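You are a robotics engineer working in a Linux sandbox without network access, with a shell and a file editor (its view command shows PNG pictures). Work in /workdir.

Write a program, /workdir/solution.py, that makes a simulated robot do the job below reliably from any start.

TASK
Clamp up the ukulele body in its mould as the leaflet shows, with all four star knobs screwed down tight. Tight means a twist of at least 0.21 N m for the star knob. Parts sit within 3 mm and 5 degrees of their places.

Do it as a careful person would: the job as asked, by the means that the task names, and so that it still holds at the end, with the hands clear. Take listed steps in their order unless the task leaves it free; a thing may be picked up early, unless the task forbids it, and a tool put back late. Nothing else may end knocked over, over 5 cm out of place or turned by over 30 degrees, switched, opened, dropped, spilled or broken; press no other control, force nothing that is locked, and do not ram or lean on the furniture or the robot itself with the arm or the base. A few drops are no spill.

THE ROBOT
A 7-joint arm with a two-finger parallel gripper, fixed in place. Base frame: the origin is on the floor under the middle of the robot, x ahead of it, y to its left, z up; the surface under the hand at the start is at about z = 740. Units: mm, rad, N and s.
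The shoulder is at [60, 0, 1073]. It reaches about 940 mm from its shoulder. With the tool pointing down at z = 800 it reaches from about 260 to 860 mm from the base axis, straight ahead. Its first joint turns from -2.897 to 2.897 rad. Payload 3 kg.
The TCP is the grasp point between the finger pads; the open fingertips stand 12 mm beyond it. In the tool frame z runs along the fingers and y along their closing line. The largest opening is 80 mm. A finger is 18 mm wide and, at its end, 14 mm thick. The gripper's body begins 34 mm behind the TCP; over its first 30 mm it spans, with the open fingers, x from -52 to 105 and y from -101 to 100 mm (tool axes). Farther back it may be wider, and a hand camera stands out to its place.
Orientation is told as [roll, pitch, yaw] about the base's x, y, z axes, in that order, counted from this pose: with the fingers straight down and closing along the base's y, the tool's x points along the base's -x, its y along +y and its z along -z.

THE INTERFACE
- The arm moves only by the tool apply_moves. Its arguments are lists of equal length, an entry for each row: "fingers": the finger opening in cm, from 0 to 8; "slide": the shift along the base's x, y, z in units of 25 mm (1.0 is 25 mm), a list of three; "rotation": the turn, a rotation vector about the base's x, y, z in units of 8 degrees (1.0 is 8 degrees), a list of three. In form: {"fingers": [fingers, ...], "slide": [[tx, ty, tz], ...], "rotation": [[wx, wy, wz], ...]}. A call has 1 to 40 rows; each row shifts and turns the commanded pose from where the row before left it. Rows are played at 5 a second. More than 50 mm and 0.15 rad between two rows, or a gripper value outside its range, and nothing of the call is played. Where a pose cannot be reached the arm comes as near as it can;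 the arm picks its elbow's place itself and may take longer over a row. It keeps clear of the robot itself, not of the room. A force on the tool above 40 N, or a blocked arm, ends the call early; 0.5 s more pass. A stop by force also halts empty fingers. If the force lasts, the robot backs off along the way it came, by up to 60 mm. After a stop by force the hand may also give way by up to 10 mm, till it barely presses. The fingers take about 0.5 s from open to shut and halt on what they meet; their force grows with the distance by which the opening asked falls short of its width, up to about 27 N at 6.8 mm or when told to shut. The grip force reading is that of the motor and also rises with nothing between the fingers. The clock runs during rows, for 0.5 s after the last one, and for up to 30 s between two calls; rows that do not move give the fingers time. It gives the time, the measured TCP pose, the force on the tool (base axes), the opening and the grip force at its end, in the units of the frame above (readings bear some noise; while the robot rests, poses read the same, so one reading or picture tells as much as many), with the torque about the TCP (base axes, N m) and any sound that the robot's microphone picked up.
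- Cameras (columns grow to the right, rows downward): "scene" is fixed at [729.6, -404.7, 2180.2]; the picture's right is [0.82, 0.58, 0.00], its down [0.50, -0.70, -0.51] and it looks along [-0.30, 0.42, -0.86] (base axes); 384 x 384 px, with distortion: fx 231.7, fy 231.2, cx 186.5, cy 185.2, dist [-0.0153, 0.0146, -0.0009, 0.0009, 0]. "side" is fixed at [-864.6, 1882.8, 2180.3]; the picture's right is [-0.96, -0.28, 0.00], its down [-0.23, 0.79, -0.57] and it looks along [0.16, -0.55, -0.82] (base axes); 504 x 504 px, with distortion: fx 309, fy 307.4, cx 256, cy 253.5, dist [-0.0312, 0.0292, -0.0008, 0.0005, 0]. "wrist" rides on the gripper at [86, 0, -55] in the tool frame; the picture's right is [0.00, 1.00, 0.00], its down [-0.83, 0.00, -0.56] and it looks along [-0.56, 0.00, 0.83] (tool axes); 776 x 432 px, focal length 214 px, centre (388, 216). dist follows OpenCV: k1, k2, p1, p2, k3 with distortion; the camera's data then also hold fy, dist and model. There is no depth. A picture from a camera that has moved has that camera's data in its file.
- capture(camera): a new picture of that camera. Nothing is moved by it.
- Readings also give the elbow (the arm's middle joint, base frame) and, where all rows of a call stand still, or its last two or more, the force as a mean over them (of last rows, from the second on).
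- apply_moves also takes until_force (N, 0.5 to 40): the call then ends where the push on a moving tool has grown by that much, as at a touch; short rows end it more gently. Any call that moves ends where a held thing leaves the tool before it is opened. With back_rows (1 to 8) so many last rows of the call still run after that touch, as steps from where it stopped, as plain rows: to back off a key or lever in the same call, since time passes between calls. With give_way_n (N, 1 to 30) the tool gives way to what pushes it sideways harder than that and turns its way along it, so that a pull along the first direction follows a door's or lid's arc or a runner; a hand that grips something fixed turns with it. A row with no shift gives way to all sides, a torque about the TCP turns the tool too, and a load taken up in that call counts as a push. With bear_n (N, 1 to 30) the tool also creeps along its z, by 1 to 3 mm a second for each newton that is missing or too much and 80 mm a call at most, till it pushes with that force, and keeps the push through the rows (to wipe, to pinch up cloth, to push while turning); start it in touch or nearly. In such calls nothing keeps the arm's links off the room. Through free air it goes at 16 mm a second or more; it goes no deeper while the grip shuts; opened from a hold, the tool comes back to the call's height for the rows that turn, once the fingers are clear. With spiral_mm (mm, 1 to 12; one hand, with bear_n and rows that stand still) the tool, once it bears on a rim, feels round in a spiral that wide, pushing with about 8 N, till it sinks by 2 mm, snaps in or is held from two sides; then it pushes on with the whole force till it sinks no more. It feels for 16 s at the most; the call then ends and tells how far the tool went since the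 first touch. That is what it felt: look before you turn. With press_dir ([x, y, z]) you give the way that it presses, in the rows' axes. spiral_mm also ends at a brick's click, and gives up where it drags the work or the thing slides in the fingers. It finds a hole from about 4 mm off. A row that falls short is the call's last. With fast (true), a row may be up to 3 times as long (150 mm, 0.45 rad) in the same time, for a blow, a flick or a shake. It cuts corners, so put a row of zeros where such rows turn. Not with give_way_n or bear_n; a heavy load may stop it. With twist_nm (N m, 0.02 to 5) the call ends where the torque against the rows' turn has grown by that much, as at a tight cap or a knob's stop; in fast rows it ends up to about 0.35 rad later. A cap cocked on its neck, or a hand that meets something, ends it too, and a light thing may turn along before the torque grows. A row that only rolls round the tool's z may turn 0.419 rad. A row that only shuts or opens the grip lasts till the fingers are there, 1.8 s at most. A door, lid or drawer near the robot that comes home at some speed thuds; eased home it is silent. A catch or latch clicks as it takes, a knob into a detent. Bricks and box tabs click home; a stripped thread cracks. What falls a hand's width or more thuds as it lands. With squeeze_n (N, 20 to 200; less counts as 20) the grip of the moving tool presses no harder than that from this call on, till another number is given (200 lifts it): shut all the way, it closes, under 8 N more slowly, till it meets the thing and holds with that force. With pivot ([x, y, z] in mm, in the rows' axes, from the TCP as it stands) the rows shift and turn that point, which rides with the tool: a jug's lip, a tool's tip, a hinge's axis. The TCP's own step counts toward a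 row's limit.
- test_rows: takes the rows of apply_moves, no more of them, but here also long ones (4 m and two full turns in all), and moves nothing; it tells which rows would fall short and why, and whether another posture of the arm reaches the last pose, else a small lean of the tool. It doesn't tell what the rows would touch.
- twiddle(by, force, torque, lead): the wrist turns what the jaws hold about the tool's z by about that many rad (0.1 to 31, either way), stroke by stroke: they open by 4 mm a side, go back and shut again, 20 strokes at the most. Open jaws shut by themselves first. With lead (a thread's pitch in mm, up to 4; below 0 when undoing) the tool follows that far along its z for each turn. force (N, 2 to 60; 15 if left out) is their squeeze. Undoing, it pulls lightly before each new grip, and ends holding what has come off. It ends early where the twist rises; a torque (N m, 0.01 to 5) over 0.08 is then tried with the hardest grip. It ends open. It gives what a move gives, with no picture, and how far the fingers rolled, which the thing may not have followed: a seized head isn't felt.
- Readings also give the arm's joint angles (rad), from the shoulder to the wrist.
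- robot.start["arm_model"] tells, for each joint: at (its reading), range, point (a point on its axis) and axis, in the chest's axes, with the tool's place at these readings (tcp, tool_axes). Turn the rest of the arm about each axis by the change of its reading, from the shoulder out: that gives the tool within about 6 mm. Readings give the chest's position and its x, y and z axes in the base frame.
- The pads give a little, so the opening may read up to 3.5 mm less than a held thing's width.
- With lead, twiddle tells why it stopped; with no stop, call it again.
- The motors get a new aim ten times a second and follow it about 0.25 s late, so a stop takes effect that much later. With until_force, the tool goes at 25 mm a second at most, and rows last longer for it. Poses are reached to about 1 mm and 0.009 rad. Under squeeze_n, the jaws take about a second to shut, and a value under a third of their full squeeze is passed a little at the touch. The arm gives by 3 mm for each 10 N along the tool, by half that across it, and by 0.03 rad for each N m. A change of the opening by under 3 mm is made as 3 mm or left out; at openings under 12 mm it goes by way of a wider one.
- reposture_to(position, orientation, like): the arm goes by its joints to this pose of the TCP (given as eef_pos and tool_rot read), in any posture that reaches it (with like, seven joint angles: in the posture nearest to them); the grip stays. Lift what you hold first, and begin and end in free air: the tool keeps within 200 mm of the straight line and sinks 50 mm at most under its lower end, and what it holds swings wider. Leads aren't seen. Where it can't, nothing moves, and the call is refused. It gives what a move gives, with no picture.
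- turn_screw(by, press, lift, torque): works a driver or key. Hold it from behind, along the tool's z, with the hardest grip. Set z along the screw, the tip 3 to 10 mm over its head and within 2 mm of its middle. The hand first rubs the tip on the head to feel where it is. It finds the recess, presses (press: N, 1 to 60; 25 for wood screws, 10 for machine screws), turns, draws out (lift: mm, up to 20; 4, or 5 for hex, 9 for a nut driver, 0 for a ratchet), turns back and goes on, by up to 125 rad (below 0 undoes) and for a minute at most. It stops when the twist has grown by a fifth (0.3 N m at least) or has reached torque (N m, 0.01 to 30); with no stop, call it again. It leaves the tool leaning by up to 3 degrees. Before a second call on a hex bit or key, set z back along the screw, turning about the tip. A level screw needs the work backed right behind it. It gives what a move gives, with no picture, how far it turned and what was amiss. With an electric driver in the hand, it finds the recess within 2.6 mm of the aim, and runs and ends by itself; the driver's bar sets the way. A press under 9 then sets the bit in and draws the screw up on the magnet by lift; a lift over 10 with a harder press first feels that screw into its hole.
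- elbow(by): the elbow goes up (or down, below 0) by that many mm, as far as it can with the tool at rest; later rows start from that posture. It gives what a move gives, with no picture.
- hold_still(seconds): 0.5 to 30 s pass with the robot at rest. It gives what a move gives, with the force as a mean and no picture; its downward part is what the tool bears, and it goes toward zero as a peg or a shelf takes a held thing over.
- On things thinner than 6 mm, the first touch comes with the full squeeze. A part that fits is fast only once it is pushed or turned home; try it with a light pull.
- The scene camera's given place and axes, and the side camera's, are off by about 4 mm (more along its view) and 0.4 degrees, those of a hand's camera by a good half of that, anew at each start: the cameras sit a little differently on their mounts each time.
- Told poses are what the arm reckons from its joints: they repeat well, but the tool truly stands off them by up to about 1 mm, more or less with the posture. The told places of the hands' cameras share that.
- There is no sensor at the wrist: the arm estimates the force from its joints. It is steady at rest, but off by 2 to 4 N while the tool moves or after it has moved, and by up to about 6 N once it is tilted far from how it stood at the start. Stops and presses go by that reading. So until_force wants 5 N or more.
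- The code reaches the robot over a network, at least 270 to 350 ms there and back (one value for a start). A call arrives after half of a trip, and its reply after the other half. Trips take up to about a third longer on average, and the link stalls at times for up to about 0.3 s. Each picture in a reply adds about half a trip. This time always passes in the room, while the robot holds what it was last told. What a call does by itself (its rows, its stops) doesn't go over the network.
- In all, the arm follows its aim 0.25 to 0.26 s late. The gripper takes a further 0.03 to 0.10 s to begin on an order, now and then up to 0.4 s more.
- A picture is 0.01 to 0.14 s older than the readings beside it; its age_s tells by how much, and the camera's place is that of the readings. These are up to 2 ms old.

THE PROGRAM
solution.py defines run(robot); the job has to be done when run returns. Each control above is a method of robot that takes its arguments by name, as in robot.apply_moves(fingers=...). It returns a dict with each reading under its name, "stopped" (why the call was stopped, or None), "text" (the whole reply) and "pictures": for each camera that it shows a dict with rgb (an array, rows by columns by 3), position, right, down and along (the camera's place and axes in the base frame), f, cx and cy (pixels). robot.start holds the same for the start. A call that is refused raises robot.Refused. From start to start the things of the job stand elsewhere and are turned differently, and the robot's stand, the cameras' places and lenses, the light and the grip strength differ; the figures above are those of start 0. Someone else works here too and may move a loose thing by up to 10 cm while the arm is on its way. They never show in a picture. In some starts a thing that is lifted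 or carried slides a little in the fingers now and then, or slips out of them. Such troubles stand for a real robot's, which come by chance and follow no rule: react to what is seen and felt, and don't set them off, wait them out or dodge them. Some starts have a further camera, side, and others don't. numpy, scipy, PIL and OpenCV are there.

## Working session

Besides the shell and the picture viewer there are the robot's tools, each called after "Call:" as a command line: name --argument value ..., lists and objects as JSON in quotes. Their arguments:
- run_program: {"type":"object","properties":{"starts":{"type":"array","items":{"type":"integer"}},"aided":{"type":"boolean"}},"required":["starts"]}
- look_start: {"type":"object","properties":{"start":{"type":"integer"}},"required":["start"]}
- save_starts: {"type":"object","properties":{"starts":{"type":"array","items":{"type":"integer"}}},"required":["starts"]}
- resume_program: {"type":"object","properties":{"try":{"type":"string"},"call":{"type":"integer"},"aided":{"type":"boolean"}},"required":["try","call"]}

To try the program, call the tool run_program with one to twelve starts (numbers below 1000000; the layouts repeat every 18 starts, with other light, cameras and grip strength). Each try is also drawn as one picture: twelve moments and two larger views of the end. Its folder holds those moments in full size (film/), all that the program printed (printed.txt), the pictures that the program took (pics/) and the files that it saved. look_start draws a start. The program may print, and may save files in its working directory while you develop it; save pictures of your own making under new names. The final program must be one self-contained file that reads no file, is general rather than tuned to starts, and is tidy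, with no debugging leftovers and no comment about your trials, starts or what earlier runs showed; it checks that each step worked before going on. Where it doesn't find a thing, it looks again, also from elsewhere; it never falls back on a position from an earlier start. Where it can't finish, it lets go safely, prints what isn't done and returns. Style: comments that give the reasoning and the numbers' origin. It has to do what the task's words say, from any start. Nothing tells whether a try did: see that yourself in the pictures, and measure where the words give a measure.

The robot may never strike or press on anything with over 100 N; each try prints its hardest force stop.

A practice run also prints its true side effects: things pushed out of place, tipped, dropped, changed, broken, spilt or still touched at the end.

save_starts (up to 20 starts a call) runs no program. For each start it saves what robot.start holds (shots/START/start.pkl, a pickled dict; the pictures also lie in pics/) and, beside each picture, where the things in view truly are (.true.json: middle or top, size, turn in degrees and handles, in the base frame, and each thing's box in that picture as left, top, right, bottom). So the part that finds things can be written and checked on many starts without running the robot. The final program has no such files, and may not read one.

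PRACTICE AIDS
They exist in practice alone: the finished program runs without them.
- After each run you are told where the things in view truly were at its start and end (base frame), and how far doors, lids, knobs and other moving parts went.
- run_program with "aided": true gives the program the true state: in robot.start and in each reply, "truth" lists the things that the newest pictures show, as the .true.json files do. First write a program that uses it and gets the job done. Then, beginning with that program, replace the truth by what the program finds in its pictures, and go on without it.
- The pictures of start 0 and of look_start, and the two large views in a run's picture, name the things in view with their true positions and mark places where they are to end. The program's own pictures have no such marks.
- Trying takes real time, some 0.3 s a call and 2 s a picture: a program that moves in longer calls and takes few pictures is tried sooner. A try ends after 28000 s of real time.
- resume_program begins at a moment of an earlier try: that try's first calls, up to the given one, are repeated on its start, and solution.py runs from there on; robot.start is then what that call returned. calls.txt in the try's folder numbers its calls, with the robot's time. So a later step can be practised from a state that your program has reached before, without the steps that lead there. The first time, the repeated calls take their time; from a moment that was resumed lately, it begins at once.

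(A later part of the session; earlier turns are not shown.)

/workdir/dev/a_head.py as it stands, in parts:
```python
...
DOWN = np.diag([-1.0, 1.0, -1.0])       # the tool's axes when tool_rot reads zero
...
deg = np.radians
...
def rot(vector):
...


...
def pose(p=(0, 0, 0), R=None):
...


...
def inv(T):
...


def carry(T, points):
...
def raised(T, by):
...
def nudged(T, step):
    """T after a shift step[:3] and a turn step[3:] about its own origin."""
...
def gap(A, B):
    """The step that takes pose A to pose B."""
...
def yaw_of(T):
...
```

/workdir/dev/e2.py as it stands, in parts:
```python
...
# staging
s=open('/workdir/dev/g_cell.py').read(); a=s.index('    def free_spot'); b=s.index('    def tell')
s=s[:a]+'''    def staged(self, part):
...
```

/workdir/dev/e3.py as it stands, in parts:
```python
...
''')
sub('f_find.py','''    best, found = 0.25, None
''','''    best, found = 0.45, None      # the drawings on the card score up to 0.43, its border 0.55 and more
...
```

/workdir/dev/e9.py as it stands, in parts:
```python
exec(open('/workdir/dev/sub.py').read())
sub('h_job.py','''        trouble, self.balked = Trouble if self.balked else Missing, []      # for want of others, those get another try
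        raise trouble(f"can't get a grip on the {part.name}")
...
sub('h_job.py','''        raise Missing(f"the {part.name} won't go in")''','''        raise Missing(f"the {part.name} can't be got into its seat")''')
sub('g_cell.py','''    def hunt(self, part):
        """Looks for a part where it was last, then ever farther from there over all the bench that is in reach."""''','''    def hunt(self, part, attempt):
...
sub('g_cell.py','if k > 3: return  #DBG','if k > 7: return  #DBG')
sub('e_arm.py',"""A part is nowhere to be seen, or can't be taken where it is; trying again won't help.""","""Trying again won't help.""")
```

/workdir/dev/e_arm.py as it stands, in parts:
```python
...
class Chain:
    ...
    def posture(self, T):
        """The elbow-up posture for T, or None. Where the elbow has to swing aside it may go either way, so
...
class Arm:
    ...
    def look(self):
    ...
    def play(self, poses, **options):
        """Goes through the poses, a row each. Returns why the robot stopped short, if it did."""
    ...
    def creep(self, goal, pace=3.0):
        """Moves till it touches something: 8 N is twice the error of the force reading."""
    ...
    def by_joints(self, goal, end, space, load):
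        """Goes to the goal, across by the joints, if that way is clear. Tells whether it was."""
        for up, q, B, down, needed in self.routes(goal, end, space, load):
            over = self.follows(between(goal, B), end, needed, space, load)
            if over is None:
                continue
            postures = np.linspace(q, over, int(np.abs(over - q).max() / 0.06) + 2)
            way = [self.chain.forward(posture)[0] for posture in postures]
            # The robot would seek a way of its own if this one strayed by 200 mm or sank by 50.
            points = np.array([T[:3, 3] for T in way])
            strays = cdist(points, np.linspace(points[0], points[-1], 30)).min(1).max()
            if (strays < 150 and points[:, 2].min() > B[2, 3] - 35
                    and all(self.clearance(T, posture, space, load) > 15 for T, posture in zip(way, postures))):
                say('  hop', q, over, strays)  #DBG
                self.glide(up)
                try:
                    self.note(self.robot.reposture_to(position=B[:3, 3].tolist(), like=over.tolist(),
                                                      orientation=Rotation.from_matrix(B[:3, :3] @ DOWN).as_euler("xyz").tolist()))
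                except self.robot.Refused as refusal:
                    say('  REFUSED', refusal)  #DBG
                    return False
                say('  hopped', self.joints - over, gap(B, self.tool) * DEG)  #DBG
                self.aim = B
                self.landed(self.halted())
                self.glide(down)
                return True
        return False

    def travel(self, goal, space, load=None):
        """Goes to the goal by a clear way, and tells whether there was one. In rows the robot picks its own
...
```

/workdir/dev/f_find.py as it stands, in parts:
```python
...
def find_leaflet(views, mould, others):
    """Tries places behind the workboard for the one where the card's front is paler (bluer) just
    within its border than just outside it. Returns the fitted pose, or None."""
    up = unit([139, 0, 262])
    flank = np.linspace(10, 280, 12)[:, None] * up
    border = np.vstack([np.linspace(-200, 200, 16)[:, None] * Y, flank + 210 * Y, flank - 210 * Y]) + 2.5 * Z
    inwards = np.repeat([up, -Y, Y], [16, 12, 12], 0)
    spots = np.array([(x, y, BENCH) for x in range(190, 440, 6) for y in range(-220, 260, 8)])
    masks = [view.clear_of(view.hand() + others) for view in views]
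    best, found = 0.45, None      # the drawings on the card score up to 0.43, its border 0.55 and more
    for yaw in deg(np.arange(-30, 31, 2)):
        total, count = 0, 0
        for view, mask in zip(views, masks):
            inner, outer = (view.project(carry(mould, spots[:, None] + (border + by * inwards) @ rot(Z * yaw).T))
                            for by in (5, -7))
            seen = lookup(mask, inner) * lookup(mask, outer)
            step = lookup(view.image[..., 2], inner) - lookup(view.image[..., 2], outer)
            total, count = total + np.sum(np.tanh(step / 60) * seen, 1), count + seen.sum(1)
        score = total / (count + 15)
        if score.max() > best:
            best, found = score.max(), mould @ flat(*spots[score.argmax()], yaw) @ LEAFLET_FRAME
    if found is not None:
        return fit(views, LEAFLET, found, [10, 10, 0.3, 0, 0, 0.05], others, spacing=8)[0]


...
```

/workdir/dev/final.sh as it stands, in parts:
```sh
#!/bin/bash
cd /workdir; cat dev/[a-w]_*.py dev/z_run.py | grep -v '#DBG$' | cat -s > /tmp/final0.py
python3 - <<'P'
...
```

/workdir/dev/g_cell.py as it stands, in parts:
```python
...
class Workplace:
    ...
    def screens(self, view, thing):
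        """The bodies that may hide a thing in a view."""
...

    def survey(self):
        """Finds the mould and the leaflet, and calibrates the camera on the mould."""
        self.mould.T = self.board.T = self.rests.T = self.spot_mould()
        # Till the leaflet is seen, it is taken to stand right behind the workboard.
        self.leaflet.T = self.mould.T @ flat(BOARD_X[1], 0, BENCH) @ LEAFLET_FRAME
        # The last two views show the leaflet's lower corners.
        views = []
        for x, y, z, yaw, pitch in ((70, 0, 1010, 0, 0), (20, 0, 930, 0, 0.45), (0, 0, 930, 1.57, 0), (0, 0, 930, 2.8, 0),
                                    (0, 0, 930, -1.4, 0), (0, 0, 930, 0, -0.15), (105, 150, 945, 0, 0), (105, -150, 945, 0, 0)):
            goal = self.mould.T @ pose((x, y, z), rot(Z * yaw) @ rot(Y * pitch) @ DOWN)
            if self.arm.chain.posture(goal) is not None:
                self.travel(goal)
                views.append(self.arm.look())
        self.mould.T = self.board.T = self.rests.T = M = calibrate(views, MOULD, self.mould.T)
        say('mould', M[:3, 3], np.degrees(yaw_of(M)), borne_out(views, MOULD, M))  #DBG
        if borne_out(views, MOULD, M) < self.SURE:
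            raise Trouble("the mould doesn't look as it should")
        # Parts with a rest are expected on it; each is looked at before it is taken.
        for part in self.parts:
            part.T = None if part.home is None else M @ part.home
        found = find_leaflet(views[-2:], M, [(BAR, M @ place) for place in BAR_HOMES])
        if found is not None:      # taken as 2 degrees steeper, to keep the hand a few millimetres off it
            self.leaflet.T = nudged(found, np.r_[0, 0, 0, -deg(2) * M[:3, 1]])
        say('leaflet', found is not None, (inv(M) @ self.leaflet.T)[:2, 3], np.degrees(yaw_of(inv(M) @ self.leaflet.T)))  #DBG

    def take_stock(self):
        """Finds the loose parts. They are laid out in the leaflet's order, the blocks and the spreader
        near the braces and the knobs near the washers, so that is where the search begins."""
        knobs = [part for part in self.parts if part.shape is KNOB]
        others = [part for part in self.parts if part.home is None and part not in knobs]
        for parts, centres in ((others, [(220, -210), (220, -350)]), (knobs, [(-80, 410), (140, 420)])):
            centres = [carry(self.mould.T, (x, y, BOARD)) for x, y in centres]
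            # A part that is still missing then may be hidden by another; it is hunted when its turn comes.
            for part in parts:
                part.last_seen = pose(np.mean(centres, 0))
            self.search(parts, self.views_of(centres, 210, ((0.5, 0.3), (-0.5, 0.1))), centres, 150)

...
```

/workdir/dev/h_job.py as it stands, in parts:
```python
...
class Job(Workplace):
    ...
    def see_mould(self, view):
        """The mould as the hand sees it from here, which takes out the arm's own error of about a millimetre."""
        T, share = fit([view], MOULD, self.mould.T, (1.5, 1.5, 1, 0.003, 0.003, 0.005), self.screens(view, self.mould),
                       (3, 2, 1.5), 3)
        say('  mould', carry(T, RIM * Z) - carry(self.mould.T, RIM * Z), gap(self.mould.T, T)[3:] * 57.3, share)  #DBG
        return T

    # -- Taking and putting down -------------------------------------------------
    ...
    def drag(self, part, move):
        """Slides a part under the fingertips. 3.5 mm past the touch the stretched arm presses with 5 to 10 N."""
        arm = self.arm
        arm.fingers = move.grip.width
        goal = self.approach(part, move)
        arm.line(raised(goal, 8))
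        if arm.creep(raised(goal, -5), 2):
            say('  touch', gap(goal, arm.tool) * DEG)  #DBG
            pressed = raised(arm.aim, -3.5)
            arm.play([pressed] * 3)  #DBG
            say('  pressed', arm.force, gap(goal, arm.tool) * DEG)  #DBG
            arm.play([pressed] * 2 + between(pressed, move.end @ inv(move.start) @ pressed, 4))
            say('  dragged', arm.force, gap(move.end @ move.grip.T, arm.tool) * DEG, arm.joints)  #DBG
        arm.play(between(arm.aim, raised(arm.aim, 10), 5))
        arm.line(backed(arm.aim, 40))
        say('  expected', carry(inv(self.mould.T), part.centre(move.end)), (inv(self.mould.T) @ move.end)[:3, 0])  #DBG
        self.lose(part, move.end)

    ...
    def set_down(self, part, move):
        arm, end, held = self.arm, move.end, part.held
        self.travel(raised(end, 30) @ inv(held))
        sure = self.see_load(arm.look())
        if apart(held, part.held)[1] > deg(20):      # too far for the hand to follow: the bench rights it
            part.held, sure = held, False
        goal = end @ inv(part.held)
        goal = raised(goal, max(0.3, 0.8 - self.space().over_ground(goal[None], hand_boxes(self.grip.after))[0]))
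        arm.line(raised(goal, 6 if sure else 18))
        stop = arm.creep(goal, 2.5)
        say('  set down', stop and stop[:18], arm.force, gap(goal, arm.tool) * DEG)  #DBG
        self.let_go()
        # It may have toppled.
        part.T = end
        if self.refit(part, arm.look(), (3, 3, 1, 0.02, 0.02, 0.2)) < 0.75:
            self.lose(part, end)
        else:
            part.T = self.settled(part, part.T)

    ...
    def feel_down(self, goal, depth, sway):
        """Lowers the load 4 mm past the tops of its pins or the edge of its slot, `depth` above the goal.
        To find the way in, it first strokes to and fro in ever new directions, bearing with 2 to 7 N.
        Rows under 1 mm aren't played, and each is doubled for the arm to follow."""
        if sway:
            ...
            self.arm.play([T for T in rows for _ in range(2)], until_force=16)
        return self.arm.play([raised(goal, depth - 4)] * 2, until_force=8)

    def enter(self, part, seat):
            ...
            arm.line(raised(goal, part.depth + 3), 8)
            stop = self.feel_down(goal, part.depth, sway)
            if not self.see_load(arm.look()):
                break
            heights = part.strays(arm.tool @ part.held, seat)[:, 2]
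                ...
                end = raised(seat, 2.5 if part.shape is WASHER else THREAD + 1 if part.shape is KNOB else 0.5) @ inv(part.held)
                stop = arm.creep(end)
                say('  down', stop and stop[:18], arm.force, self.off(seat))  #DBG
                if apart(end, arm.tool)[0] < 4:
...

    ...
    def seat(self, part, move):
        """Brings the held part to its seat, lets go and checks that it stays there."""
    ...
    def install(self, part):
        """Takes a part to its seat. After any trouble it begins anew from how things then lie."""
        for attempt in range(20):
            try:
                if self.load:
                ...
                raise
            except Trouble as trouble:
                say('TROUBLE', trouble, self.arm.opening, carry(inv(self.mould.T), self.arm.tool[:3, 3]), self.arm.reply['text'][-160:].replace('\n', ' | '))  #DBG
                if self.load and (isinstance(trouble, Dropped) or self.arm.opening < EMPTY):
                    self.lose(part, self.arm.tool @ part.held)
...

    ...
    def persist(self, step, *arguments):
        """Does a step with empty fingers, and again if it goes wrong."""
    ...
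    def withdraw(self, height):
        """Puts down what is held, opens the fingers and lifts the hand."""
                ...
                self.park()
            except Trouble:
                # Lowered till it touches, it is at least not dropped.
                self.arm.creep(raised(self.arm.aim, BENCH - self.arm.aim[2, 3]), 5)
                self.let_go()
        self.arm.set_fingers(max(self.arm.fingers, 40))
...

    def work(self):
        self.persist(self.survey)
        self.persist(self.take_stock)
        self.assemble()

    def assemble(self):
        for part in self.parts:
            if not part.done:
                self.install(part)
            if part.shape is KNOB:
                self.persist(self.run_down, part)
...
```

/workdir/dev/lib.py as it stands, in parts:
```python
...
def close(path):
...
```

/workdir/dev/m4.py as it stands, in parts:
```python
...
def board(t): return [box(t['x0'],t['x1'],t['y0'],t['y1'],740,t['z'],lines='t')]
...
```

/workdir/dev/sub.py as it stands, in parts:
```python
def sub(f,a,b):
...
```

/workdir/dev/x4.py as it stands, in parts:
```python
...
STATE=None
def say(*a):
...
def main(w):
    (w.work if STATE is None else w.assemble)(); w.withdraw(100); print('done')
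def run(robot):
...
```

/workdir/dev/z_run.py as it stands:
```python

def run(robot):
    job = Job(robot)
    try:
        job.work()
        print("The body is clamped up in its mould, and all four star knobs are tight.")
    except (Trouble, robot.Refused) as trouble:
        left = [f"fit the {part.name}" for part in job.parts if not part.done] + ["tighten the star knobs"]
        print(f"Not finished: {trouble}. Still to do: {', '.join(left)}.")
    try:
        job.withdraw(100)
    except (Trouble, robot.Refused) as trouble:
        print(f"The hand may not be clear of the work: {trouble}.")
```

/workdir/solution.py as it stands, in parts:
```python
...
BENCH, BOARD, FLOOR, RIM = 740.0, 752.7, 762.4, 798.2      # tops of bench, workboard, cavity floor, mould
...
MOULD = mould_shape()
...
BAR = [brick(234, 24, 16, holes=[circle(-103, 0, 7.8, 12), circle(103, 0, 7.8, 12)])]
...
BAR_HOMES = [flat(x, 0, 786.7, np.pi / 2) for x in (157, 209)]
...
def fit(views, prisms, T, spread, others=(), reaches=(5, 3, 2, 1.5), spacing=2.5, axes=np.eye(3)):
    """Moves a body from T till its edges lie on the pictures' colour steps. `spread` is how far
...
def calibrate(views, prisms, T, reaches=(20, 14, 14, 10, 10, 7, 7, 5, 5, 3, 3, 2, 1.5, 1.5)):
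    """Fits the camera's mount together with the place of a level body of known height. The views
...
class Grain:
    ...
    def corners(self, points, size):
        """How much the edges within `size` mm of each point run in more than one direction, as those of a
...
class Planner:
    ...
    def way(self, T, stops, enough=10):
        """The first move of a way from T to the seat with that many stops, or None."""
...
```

```bash
cd /workdir; cat > dev/t58.py <<'P'
exec(open('/workdir/dev/lib.py').read())
for r in sorted(glob.glob('/workdir/runs/03[45]_*/close.pkl'))[::2]:
    V,M=close(r); mf=V[0].mount.T.copy(); n=sum(v.call<=26 for v in V[:8]); n=[i for i,v in enumerate(V) if abs(carry(inv(M),v.tool[:3,3])[1]+150)<12][0]+1
    M1=calibrate(V[:n-2],MOULD,M); print(r[14:25],n,(gap(M,M1)*DEG)[[0,1,5]],gap(mf,V[0].mount.T)*DEG)
P
python3 dev/t58.py
cat > /tmp/e.py <<'P'
exec(open('dev/sub.py').read())
s=open('dev/a_head.py').read()
open('dev/a_head.py','w').write('''"""Clamps up a ukulele body in its mould, in the order of the leaflet: two sides, neck and tail block,
waist spreader, three braces, soundboard, two clamp bars, four washers and four star knobs.

Everything is found with the hand's camera, by fitting the kit's shapes to the edges in its pictures.
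Each part is looked at before it is taken, in the fingers, and in its seat. One that has been moved or
has fallen is searched for, and one that lies badly is set down and taken anew till it stands upright.
The knobs are screwed down crosswise till each holds back a twist well above the 0.21 N m asked for.
"""
'''+s)
sub('h_job.py','''        stop = arm.creep(goal, 2.5)
        say('  set down', stop and stop[:18], ''','''        arm.creep(goal, 2.5)
        say('  set down', str(arm.reply['stopped'])[:18], ''')
sub('h_job.py','''            stop = self.feel_down(goal, part.depth, sway)
''','''            self.feel_down(goal, part.depth, sway)
            stop = arm.reply['stopped']  #DBG
''')
sub('h_job.py','''                stop = arm.creep(end)
                say('  down', stop and stop[:18], ''','''                arm.creep(end)
                say('  down', str(arm.reply['stopped'])[:18], ''')
sub('h_job.py','''        return self.arm.play([raised(goal, depth - 4)] * 2, until_force=8)''','''        self.arm.play([raised(goal, depth - 4)] * 2, until_force=8)''')
sub('e_arm.py','''                except self.robot.Refused as refusal:
                    say('  REFUSED', refusal)  #DBG''','''                except self.robot.Refused:
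                    say('  REFUSED', traceback.format_exc()[-200:])  #DBG''')
sub('h_job.py','''            except Trouble as trouble:
                say('TROUBLE', trouble)  #DBG
                if not left:''','''            except Trouble:
                say('TROUBLE', traceback.format_exc()[-90:].strip().split('\\n')[-1])  #DBG
                if not left:''')
sub('h_job.py','''        T, share = fit([view], MOULD, self.mould.T, (1.5, 1.5, 1, 0.003, 0.003, 0.005), self.screens(view, self.mould),
                       (3, 2, 1.5), 3)
        say('  mould', carry(T, RIM * Z) - carry(self.mould.T, RIM * Z), gap(self.mould.T, T)[3:] * 57.3, share)  #DBG
        return T
''','''        T, share = fit([view], MOULD, self.mould.T, (1.5, 1.5, 1, 0.003, 0.003, 0.005), self.screens(view, self.mould),
                       (3, 2, 1.5), 3)
        say('  mould', carry(T, RIM * Z) - carry(self.mould.T, RIM * Z), gap(self.mould.T, T)[3:] * 57.3, share)  #DBG
        return T if share > 0.45 else self.mould.T
''')
sub('h_job.py','''            arm.play([pressed] * 3)  #DBG
            say('  pressed', arm.force, gap(goal, arm.tool) * DEG)  #DBG
            arm.play([pressed] * 2 + between''','''            arm.play([pressed] * 6 + between''')
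sub('h_job.py','''        self.persist(self.take_stock)
        self.assemble()

    def assemble(self):
        for part in self.parts:
            if not part.done:
                self.install(part)
''','''        self.persist(self.spot_leaflet)
        self.persist(self.take_stock)
        for part in self.parts:
            self.install(part)
''')
sub('h_job.py','''        for attempt in range(20):
''','''        if part.done: return  #DBG
        for attempt in range(20):
''')
sub('g_cell.py','''    def survey(self):
        """Finds the mould and the leaflet, and calibrates the camera on the mould."""
''','''    def views_from(self, *stations):
        """Pictures from those stations (x, y, z, yaw, pitch) in the mould's frame that are in reach."""
        views = []
        for x, y, z, yaw, pitch in stations:
            goal = self.mould.T @ pose((x, y, z), rot(Z * yaw) @ rot(Y * pitch) @ DOWN)
            if self.arm.chain.posture(goal) is not None:
                self.travel(goal)
                views.append(self.arm.look())
        return views

    def survey(self):
        """Finds the mould and calibrates the camera on it."""
''')
s=open('dev/g_cell.py').read()
a=s.index('        # The last two views show'); b=s.index('        self.mould.T = self.board.T = self.rests.T = M = calibrate')
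s=s[:a]+'''        views = self.views_from((70, 0, 1010, 0, 0), (20, 0, 930, 0, 0.45), (0, 0, 930, 1.57, 0), (0, 0, 930, 2.8, 0),
                                (0, 0, 930, -1.4, 0), (0, 0, 930, 0, -0.15))
'''+s[b:]
a=s.index('        found = find_leaflet(views[-2:]'); b=s.index('    def take_stock')
s=s[:a]+'''
    def spot_leaflet(self):
        """The leaflet stands close behind the clamp bars, in the hand's way. Each pair of views shows its lower corners."""
        M = self.mould.T
        for x, y, z in ((105, 150, 945), (90, 230, 945), (80, 90, 990)):
            views = self.views_from((x, y, z, 0, 0), (x, -y, z, 0, 0))
            found = find_leaflet(views, M, [(BAR, M @ place) for place in BAR_HOMES]) if views else None
            say('leaflet', found is not None and ((inv(M) @ found)[:2, 3], np.degrees(yaw_of(inv(M) @ found))))  #DBG
            if found is not None:      # taken as 2 degrees steeper, to keep the hand a few millimetres off it
                self.leaflet.T = nudged(found, np.r_[0, 0, 0, -deg(2) * M[:3, 1]])
                return

'''+s[b:]
open('dev/g_cell.py','w').write(s)
sub('f_find.py','# the drawings on the card score up to 0.43, its border 0.55 and more','# more than the thin lines of the drawings on the card can score')
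sub('x4.py','''    (w.work if STATE is None else w.assemble)(); w.withdraw''','''    if STATE is not None: w.survey=w.spot_leaflet=w.take_stock=lambda:None
    w.work(); w.withdraw''')
open('dev/z_run.py','w').write('''
def run(robot):
    job = Job(robot)
    try:
        job.work()
        print("The body is clamped up in its mould, and all four star knobs are tight.")
    except Exception as trouble:      # whatever went wrong, the hand still has to let go
        left = [f"fit the {part.name}" for part in job.parts if not part.done] + ["tighten the star knobs"]
        print(f"Not finished: {trouble}. Still to do: {', '.join(left)}.")
    try:
        job.withdraw(100)
    except (Trouble, robot.Refused) as trouble:
        print(f"The hand may not be clear of the work: {trouble}.")
''')
P
python3 /tmp/e.py; dev/final.sh; python3 - <<'P'
import ast
s=open('/workdir/solution.py').read(); t=ast.parse(s)
for f in ast.walk(t):
    if isinstance(f,ast.FunctionDef):
        st={n.id for n in ast.walk(f) if isinstance(n,ast.Name) and isinstance(n.ctx,ast.Store)}|{a.arg for a in f.args.args}|{h.name for h in ast.walk(f) if isinstance(h,ast.ExceptHandler) and h.name}
        ld={n.id for n in ast.walk(f) if isinstance(n,ast.Name) and isinstance(n.ctx,ast.Load)}
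        u=st-ld-{'_','self'}
        if u: print('unused',f.name,u)
import re,builtins
defs=[n.name for n in ast.walk(t) if isinstance(n,(ast.FunctionDef,ast.ClassDef))]+[x.id for n in t.body if isinstance(n,ast.Assign) for tt in n.targets for x in ast.walk(tt) if isinstance(x,ast.Name)]
print('once',[d for d in defs if len(re.findall(r'\b'+d+r'\b',s))<2])
allst={n.id for n in ast.walk(t) if isinstance(n,ast.Name) and isinstance(n.ctx,ast.Store)}|{a.arg for a in ast.walk(t) if isinstance(a,ast.arg)}|set(defs)|set(dir(builtins))
print('undefined',{n.id for n in ast.walk(t) if isinstance(n,ast.Name)}-allst)
print('long',[(i+1,len(l)) for i,l in enumerate(s.split('\n')) if len(l)>125])
P
```

```text
034_start37 8 [-0.03  0.04 -0.31] [-0.16  0.18 -0.11 -0.06  0.04  0.32]
034_start40 8 [-0.01 -0.01 -0.09] [-0.02 -0.16 -0.04 -0.06  0.    0.08]
034_start54 8 [ 0.01 -0.02  0.02] [ 0.04  0.01  0.02  0.01 -0.01 -0.02]
035_start42 8 [ 0.01 -0.01  0.09] [-0.02 -0.24 -0.04 -0.02  0.01 -0.11]
035_start45 8 [0.   0.02 0.04] [-0.04 -0.31 -0.05 -0.05  0.01 -0.05]
035_start47 8 [ 0.   -0.02  0.15] [-0.1  -0.07 -0.13  0.04  0.03 -0.15]
035_start50 8 [-0.   0.   0.1] [ 0.08 -0.33  0.13 -0.04 -0.03 -0.12]
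035_start52 8 [ 0.01 -0.01  0.05] [-0.03 -0.2  -0.08 -0.03  0.01 -0.07]
  2049  14939 110605 solution.py
once []
undefined {'cdist', 'CubicSpline', 'trouble', 'np', 'cv2', 'functools', 'KDTree', 'Rotation', 'itertools'}
long [(516, 132), (1095, 131), (1193, 130), (1225, 147), (1395, 135), (1597, 131), (1714, 128), (1839, 127), (1927, 130)]
```

```bash
cd /workdir && ls dev && wc -l dev/[a-z]_*.py && cat dev/final.sh dev/build.sh dev/rep.sh
```

```text
a_head.py
alltruth.pkl
b_shape.py
base0.py
build.sh
c_parts.py
c_zkit.py
d_vision.py
e1.py
e2.py
e3.py
e4.py
e5.py
e6.py
e7.py
e8.py
e9.py
e_arm.py
f_find.py
f_plan.py
final.sh
fix0.pkl
g_cell.py
h_job.py
leaflets.pkl
lib.py
m1.py
m2.py
m3.py
m4.py
m5.py
m6.py
mkstate.py
mlib.py
mould.pkl
old_drag.txt
rep.sh
rep2.sh
sub.py
surv2.pkl
surveys.pkl
t1.py
t10.py
t11.py
t12.py
t13.py
t14.py
t15.py
t16.py
t17.py
t18.py
t19.py
t2.py
t20.py
t21.py
t22.py
t23.py
t24.py
t25.py
t26.py
t27.py
t28.py
t29.py
t3.py
t30.py
t31.py
t32.py
t33.py
t34.py
t35.py
t36.py
t37.py
t38.py
t39.py
t4.py
t40.py
t41.py
t42.py
t43.py
t44.py
t45.py
t46.py
t47.py
t48.py
t49.py
t5.py
t50.py
t51.py
t52.py
t53.py
t54.py
t55.py
t56.py
t57.py
t58.py
t6.py
t7.py
t8.py
t9.py
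tri.py
truth0.py
v1.py
v2.py
vis.py
x1.py
x10.py
x2.py
x3.py
x4.py
x5.py
x6.py
x7.py
x8.py
x9.py
xs.py
z_run.py
   101 dev/a_head.py
   144 dev/b_shape.py
   101 dev/c_parts.py
   183 dev/c_zkit.py
   256 dev/d_vision.py
   335 dev/e_arm.py
   114 dev/f_find.py
   195 dev/f_plan.py
   222 dev/g_cell.py
   416 dev/h_job.py
    13 dev/z_run.py
  2080 total
#!/bin/bash
cd /workdir; cat dev/[a-w]_*.py dev/z_run.py | grep -v '#DBG$' | cat -s > /tmp/final0.py
python3 - <<'P'
import re
s=open('/tmp/final0.py').read()
# two blank lines before top-level definitions and section heads
s=re.sub(r'\n+(?=(def |class |@|# -{20,}\n# \w))','\n\n\n',s)
s=re.sub(r'(# -{20,})\n\n\n(?=def |class )',r'\1\n',s)
s=re.sub(r'(\n    [^\n]*\n)\n(?=[A-Za-z#])',r'\1\n\n',s)
open('/workdir/solution.py','w').write(s)
P
python3 -m py_compile solution.py; python3 -m pyflakes solution.py 2>/dev/null; wc solution.py
#!/bin/bash
cd /workdir; cat dev/[a-w]_*.py "$@" > solution.py; python3 -m py_compile solution.py
#!/bin/bash
# summary of the newest runs
cd /workdir; n=$(ls runs | tail -1 | cut -c1-3); n=${1:-$n}
for r in runs/${n}_*; do echo "$r: $(grep -c '\] == ' $r/log.txt) checks; last: $(tail -1 $r/log.txt | cut -c1-110)"; grep "TROUBLE\|Error\|SOUND\|plan.*stops [^0]\|STOP.*\(40 N\|block\|left\)" $r/log.txt | sed 's/ grip \[.*\] tilt/ tilt/; s/ | chest.*//; s/\] [^]]*joints allow.*/]/' | cut -c1-140 | head -${2:-25}; done
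```

```bash
cd /workdir && cat dev/h_job.py | sed -n 1,330p
```

```text
# ----------------------------------------------------------------------------
# The job
# ----------------------------------------------------------------------------
# The twist that ends a stroke. The arm's torque reading strays by up to 0.2 N m, which
# still leaves more than the 0.21 N m that the task asks for.
TWIST = 0.45
LOBE = np.pi / 3


def screwed(T, angle):
    """A pose turned clockwise about the vertical through it, and sunk as a thread takes it."""
    return nudged(T, np.r_[0, 0, -PITCH * angle / (2 * np.pi), 0, 0, -angle])


class Job(Workplace):
    def __init__(self, robot):
        super().__init__(robot)
        self.grip = None      # how the load is held
        self.balked = []      # the hand's poses in which a grip has just failed

    # -- Looking ---------------------------------------------------------------
    def refit(self, part, view, spread):
        """Corrects the pose of a part that isn't in the hand. Returns the share of it that is borne out."""
        T, share = fit([view], part.shape, part.T, spread, self.screens(view, part), (7, 5, 3, 2, 1.5),
                       max(1.2, part.radius / 40))
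        say('  refit', part.name, gap(part.T, T) * DEG, share)  #DBG
        part.T = T
        return share

    def see_load(self, view):
        """Measures how the part sits in the fingers, and tells whether the picture shows that.
        It can only slide along the pads and pivot on them."""
        part, tool = self.load, view.tool
        if view.opening < EMPTY:
            raise Dropped(f"the {part.name} is gone from the fingers")
        if self.grip.askew:
            return False
        # A curved wall may also twist a little between the pads, and a knob spin till it lies on its lobes.
        spins, play = ((0, -3, 3) if part in self.parts[:2] else [0]), 0.03
        axes, others = tool[:3, :3], self.screens(view, part)
        if part.shape is KNOB:
            spins, play, up = (0, 15, 30, 45), 0.3, (tool @ part.held)[:3, 2]
            axes = squared(np.c_[np.cross(axes[:, 1], up), axes[:, 1], up])

        def rated(T, reaches=(6, 4, 2.5, 1.5)):
            T, share = fit([view], part.shape, T, (2, 0.4, 2, 0.03, 0.06, play), others, reaches, 1.5, axes)
            # Lines in the background may suit a wrong pose, so the less it has moved the likelier it is.
            # Any straight one would suit a flat part seen edge on.
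            moved = np.linalg.norm(part.strays(T, tool @ part.held), axis=1).max()
            edge_on = part.shape in (WASHER, SOUNDBOARD) and abs(carry(inv(T), view.eye)[2]) < 18
            return 0 if edge_on else share - min(0.007 * moved, 0.12), T

        found = [rated(tool @ part.held), rated(tool @ part.held, (2.5, 1.5))]
        for enough, swing, travel in ((0.82, 30, 8), (0.6, 80, 16)):
            if max(rating for rating, _ in found) < enough:
                stances = [pose(R=rot(axes[:, 1] * deg(angle)) @ rot(axes[:, 2] * deg(spin)) @ tool[:3, :3]) @ part.held
                           for angle in np.arange(-swing, swing + 0.1, min(120 / part.radius, 5)) for spin in spins]
                spots = carry(tool, [(x, 0, z) for x in range(-travel, travel + 1, 2) for z in range(-6, travel + 5, 2)])
                found += map(rated, sweep([Grain(view)], part.shape, stances, spots, 2, 3))
        share, T = max(found, key=lambda fitted: fitted[0])
        say('  held', carry(inv(tool) @ T @ inv(part.held), 0 * Z), gap(part.held, inv(tool) @ T)[3:] * 57.3, share, self.arm.opening)  #DBG
        if share > 0.45:
            part.held = inv(tool) @ T
        return share > 0.45

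    def see_mould(self, view):
        """The mould as the hand sees it from here, which takes out the arm's own error of about a millimetre."""
        T, share = fit([view], MOULD, self.mould.T, (1.5, 1.5, 1, 0.003, 0.003, 0.005), self.screens(view, self.mould),
                       (3, 2, 1.5), 3)
        say('  mould', carry(T, RIM * Z) - carry(self.mould.T, RIM * Z), gap(self.mould.T, T)[3:] * 57.3, share)  #DBG
        return T if share > 0.45 else self.mould.T

    # -- Taking and putting down -------------------------------------------------
    def planner(self, part):
        return Planner(self.arm.chain, self.space(part), part, self.mould.T @ part.seat, lambda: self.staged(part), self.balked)

    def plan(self, part):
        """The next move for a part, and the steps that make it."""
        planner = self.planner(part)
        ways = [(functools.partial(planner.way, stops=stops), (self.take, self.set_down if stops else self.seat))
                for stops in range(4 * planner.takeable(part.T))]
        for way, steps in ways + [(planner.anyhow, (self.take, self.set_down)), (planner.dragging, (self.drag,))]:
            move = way(part.T)
            if move:
                say('plan', part.name, 'stops', getattr(way, 'keywords', {}).get('stops', getattr(way, '__name__', '')), 'cost', move.cost, 'grip', move.grip.T[:3, 3], move.grip.T[:3, 1], 'tilt', np.degrees(np.arccos(-np.array([(move.start @ move.grip.T)[2, 2], (move.end @ move.grip.T)[2, 2]]).clip(-1, 1))))  #DBG
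                return move, steps
        # A new look may show it otherwise, and for want of others the failed grips get another try.
        self.balked = []
        self.lose(part, part.T)
        raise Trouble(f"can't get a grip on the {part.name}")

    def approach(self, part, move):
        """Looks at the part from close by, since it may have been moved. Returns the hand's pose for the grip."""
        part.T = move.start
        self.travel(backed(part.T @ move.grip.T, Planner.HOVER))
        share = self.refit(part, self.arm.look(), (3, 3, 1, 0.004, 0.004, 0.05))
        moved, turned = apart(move.start, part.T)
        # A dark part in the hand's shadow shows few edges; that they lie where they should is then enough.
        if share < (0.45 if moved < 2 and turned < 0.05 else 0.62):
            self.lose(part, move.start)
            raise Trouble(f"the {part.name} isn't where it was")
        if moved > 5:
            raise Trouble(f"the {part.name} has shifted")
        return part.T @ move.grip.T

    def drag(self, part, move):
        """Slides a part under the fingertips. 3.5 mm past the touch the stretched arm presses with 5 to 10 N."""
        arm = self.arm
        arm.fingers = move.grip.width
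        goal = self.approach(part, move)
        arm.line(raised(goal, 8))
        if arm.creep(raised(goal, -5), 2):
            say('  touch', gap(goal, arm.tool) * DEG)  #DBG
            pressed = raised(arm.aim, -3.5)
            arm.play([pressed] * 6 + between(pressed, move.end @ inv(move.start) @ pressed, 4))
            say('  dragged', arm.force, gap(move.end @ move.grip.T, arm.tool) * DEG, arm.joints)  #DBG
        arm.play(between(arm.aim, raised(arm.aim, 10), 5))
        arm.line(backed(arm.aim, 40))
        say('  expected', carry(inv(self.mould.T), part.centre(move.end)), (inv(self.mould.T) @ move.end)[:3, 0])  #DBG
        self.lose(part, move.end)

    def take(self, part, move):
        """Grips a part and lifts it."""
        arm, grip = self.arm, move.grip
        arm.fingers = grip.before
        goal = self.approach(part, move)
        arm.line(backed(goal, 24))
        # A fingertip may touch the bench a little early; a part that isn't thin is still held well then.
        short = carry(inv(arm.tool), goal[:3, 3]) * [1, 0, 1] if arm.creep(goal, 4) else np.zeros(3)
        there = np.linalg.norm(short) < np.clip(min(part.high - part.low) / 2, 2, 5)
        if there:
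            arm.set_fingers(0)
        say('  gripped', arm.opening, arm.force, gap(goal, arm.tool) * DEG)  #DBG
        if not (there and grip.least < arm.opening < grip.width + 3.5):
            arm.set_fingers(grip.before)
            arm.line(backed(arm.aim, 40))
            self.balked.append(goal)
            self.lose(part, part.T)
            raise Trouble(f"the fingers didn't get hold of the {part.name}")
        part.held, self.load, self.grip, self.balked = pose(short) @ inv(grip.T), part, grip, []
        if arm.creep(raised(arm.aim, 30), 5):      # it is under something
            arm.creep(backed(arm.aim, 30), 5)

    def let_go(self):
        arm, part = self.arm, self.load
        part.T, self.load = arm.tool @ part.held, None
        arm.set_fingers(self.grip.after)
        arm.line(backed(arm.aim, 45))

    def set_down(self, part, move):
        arm, end, held = self.arm, move.end, part.held
        self.travel(raised(end, 30) @ inv(held))
        sure = self.see_load(arm.look())
        if apart(held, part.held)[1] > deg(20):      # too far for the hand to follow: the bench rights it
            part.held, sure = held, False
        goal = end @ inv(part.held)
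        goal = raised(goal, max(0.3, 0.8 - self.space().over_ground(goal[None], hand_boxes(self.grip.after))[0]))
        arm.line(raised(goal, 6 if sure else 18))
        arm.creep(goal, 2.5)
        say('  set down', str(arm.reply['stopped'])[:18], arm.force, gap(goal, arm.tool) * DEG)  #DBG
        self.let_go()
        # It may have toppled.
        part.T = end
        if self.refit(part, arm.look(), (3, 3, 1, 0.02, 0.02, 0.2)) < 0.75:
            self.lose(part, end)
        else:
            part.T = self.settled(part, part.T)

    def park(self):
        """Puts the load down on a free place, whichever way it is held."""
        part = self.load
        self.arm.creep(raised(self.arm.aim, part.depth + 5), 5)
        for held in (part.held, inv(self.grip.T)):      # as it hangs now, else as it was taken
            end = self.planner(part).resting(inv(held), self.grip.after)
            if end is not None:
                part.held = held
                return self.set_down(part, Move(0, self.grip, None, end))
        raise Stuck(f"there is no room to put the {part.name} down")

    # -- Fitting -------------------------------------------------------------------
    def feel_down(self, goal, depth, sway):
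        """Lowers the load 4 mm past the tops of its pins or the edge of its slot, `depth` above the goal.
        To find the way in, it first strokes to and fro in ever new directions, bearing with 2 to 7 N.
        Rows under 1 mm aren't played, and each is doubled for the arm to follow."""
        if sway:
            rows = [shifted(goal, Z * (depth - z) + sway * rot(Z * k * deg(155)) @ X)
                    for k, z in enumerate(np.linspace(0.5, 2.3, 15))]
            self.arm.play([T for T in rows for _ in range(2)], until_force=16)
        self.arm.play([raised(goal, depth - 4)] * 2, until_force=8)

    def enter(self, part, seat):
        """Gets the part down its pins or into its slot, which have no lead-in. A long part that catches
        at one end pivots in the fingers without any force to be felt: a picture tells."""
        arm = self.arm
        for sway in (0, 1.0, 1.5, 1.0, 2.0, 1.5, 2.5):
            goal = seat @ inv(part.held)
            if self.space().hand_clear(raised(goal, 3), self.grip.after) < 0:
                raise Trouble(f"the {part.name} has slid too far in the fingers")
            arm.line(raised(goal, part.depth + 3), 8)
            self.feel_down(goal, part.depth, sway)
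            stop = arm.reply['stopped']  #DBG
            if not self.see_load(arm.look()):
                break
            heights = part.strays(arm.tool @ part.held, seat)[:, 2]
            say('  enter', sway, stop and stop[:18], arm.force, 'heights', heights.min() - part.depth, heights.max() - part.depth, self.off(seat))  #DBG
            if heights.max() < part.depth - 1.8:
                # The fingertips reach 1.5 mm under a washer, and a knob is let go just short of its thread.
                end = raised(seat, 2.5 if part.shape is WASHER else THREAD + 1 if part.shape is KNOB else 0.5) @ inv(part.held)
                arm.creep(end)
                say('  down', str(arm.reply['stopped'])[:18], arm.force, self.off(seat))  #DBG
                if apart(end, arm.tool)[0] < 4:
                    return
                heights = part.strays(arm.tool @ part.held, seat)[:, 2]
            arm.line(raised(arm.aim, max(part.depth + 2 - heights.min(), 3)), 8)
        raise Trouble(f"the {part.name} doesn't go in")

    def off(self, seat):  #DBG
        return (np.kron(np.eye(2), self.mould.T[:3, :3].T) @ gap(seat, self.arm.tool @ self.load.held)) * DEG  #DBG

    def seat(self, part, move):
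        """Brings the held part to its seat, lets go and checks that it stays there."""
        arm, first, second = self.arm, part is self.parts[0], part is self.parts[1]
        nominal = inv(self.mould.T) @ move.end
        # The spreader passes the short brace's pockets on their neck side and slides under them.
        # The second side passes the ends of the first a little wide, above the mould's rim.
        aside, height = (-24 * Y, 36) if part.shape is SPREADER else (-3 * X, 41) if second else (0 * X, None)
        hover = raised(self.mould.T @ shifted(nominal, aside), part.over) @ inv(part.held)
        if part.shape is BAR and carry(inv(self.mould.T), arm.aim[:3, 3])[0] > MOULD[0].high[0]:
            # Turned crosswise first, it can't fall into the slot beside the mould, where no finger would reach it.
            arm.travel(shifted(hover, self.mould.T[:3, :3] @ [160, -nominal[1, 3], 10]), self.space(), part)
        self.travel(hover)
        view = arm.look()
        if not self.see_load(view):
            raise Trouble(f"can't make out how the {part.name} is held")
        M = self.see_mould(view)
        # The sides go in a little short of the mould's wall, so as not to catch on its rim.
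        seat = M @ shifted(nominal, -1.5 * X if first else 0.5 * X if second else 0 * X)
        if height:
            arm.line(raised(M @ shifted(nominal, aside), height) @ inv(part.held), 8)
            arm.creep(raised(seat, height) @ inv(part.held))
        self.enter(part, seat)
        if first:
            arm.creep(M @ shifted(nominal, 0.7 * X + 0.5 * Z) @ inv(part.held))
        self.let_go()
        self.check(part, raised(M @ nominal, THREAD if part.shape is KNOB else 0))
        if part.shape is not KNOB:      # the seat itself tells best where it is
            part.T = move.end

    def check(self, part, seat):
        """A single picture mixes up height and slant, so it is asked whether it fits the part in its seat
        about as well as in any pose nearby."""
        view, left = self.arm.look(), part.T
        part.T = seat
        in_seat, seated = self.refit(part, view, (0.5, 0.5, 0.3, 0.002, 0.002, 0.2 if part.shape is KNOB else 0.005)), part.T
        part.T = left
        anywhere = self.refit(part, view, (3, 3, 3, 0.05, 0.05, 0.05))
        say('==', part.name, in_seat, anywhere, gap(seat, seated) * DEG, gap(seat, part.T) * DEG)  #DBG
        if in_seat > max(0.55, anywhere - 0.15) and apart(seat, seated)[0] < 2.5:
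            part.T, part.done = seated, True
            return
        if anywhere < 0.62:
            self.lose(part, left)
        raise Trouble(f"the {part.name} isn't in its seat")

    def install(self, part):
        """Takes a part to its seat. After any trouble it begins anew from how things then lie."""
        if part.done: return  #DBG
        for attempt in range(20):
            try:
                if self.load:
                    self.park()
                if part.T is None:
                    self.hunt(part, attempt)
                if part.T is None:
                    raise Stuck(f"can't find the {part.name}")
                move, steps = self.plan(part)
                for step in steps:
                    step(part, move)
            except Stuck:
                raise
            except Trouble as trouble:
                say('TROUBLE', trouble, self.arm.opening, carry(inv(self.mould.T), self.arm.tool[:3, 3]), self.arm.reply['text'][-160:].replace('\n', ' | '))  #DBG
                if self.load and (isinstance(trouble, Dropped) or self.arm.opening < EMPTY):
                    self.lose(part, self.arm.tool @ part.held)
            if part.done:
                return
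        raise Stuck(f"the {part.name} can't be got into its seat")

    # -- Screwing the knobs down -----------------------------------------------------
    def straddle(self, knob):
        """Brings the open fingers round a knob on its stud, where the joints have most room for a stroke.
        Returns that pose and the lobes that a stroke may pass. Near the base the elbow folds too far for an
        upright hand, so it leans, and then turns less far."""
        arm, chain, stud = self.arm, self.arm.chain, carry(self.mould.T, knob.seat[:3, 3])
        # The axis is taken halfway between the stud as surveyed and the knob as seen.
        upright = flat(*(stud + knob.T[:3, 3])[:2] / 2, knob.T[2, 3], yaw_of(knob.T))

        def room(T, lobes):
            postures = [chain.posture(screwed(T, angle)) for angle in np.linspace(0, LOBE * lobes + deg(20), 2 * lobes + 3)]
            return min(-1 if q is None else min(chain.roll_left(q), 10 * chain.fold_left(q)) for q in postures)

        for lean, lobes in ((0, 3), (24, 2), (24, 1)):
            poses = [upright @ twin @ grip.T for twin in knob.twins for grip in from_above(8 * Z, Y, 26.8, 0, {lean, -lean})[::2]]
            goal = max([T for T in poses if T[2, 0] > -0.01], key=lambda T: room(T, lobes))      # camera up
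            if room(goal, lobes) > 0.4:
                break
        arm.fingers = 40
        self.travel(raised(goal, 30))
        if arm.creep(goal, 6) and apart(goal, arm.tool)[0] > 3:
            raise Trouble("the fingers don't get round a star knob")
        return goal, lobes

    def stroke(self, begin, angle, step):
        """Turns the knob, pressing a little so that its thread takes, and goes back with open fingers.
        Tells whether the knob held back: the twist ended the stroke, or the lobes forced the jaws apart,
        which with their 15 mm lever takes 0.3 N m even of a weak grip of 20 N."""
        arm = self.arm
        most = 0.4 if begin[2, 2] < -0.999 else 0.14      # what a row may turn
        arm.set_fingers(0)
        width = arm.opening
        # Each way's first row doesn't turn: it only makes up for how far the hand has strayed.
        angles = np.linspace(0, angle, int(angle / min(step, most)) + 2)
        stopped = arm.play([raised(screwed(begin, a), -0.25 * a) for a in angles], twist_nm=TWIST)
        say('    stroke', stopped and stopped[:30], np.array(arm.reply['torque']), arm.force, arm.opening, arm.joints[[2, 3, 6]])  #DBG
        held_back = width > 20 and ("torque" in (stopped or "") or arm.opening > width + 1.5)
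        turned = wrap(yaw_of(begin @ inv(arm.tool)) - angle / 2) + angle / 2
        arm.set_fingers(40)
        arm.glide([raised(screwed(begin, a), PITCH * (a - turned) / (2 * np.pi))
                   for a in np.linspace(turned, 0, int(abs(turned) / most) + 2)])
        return held_back
```

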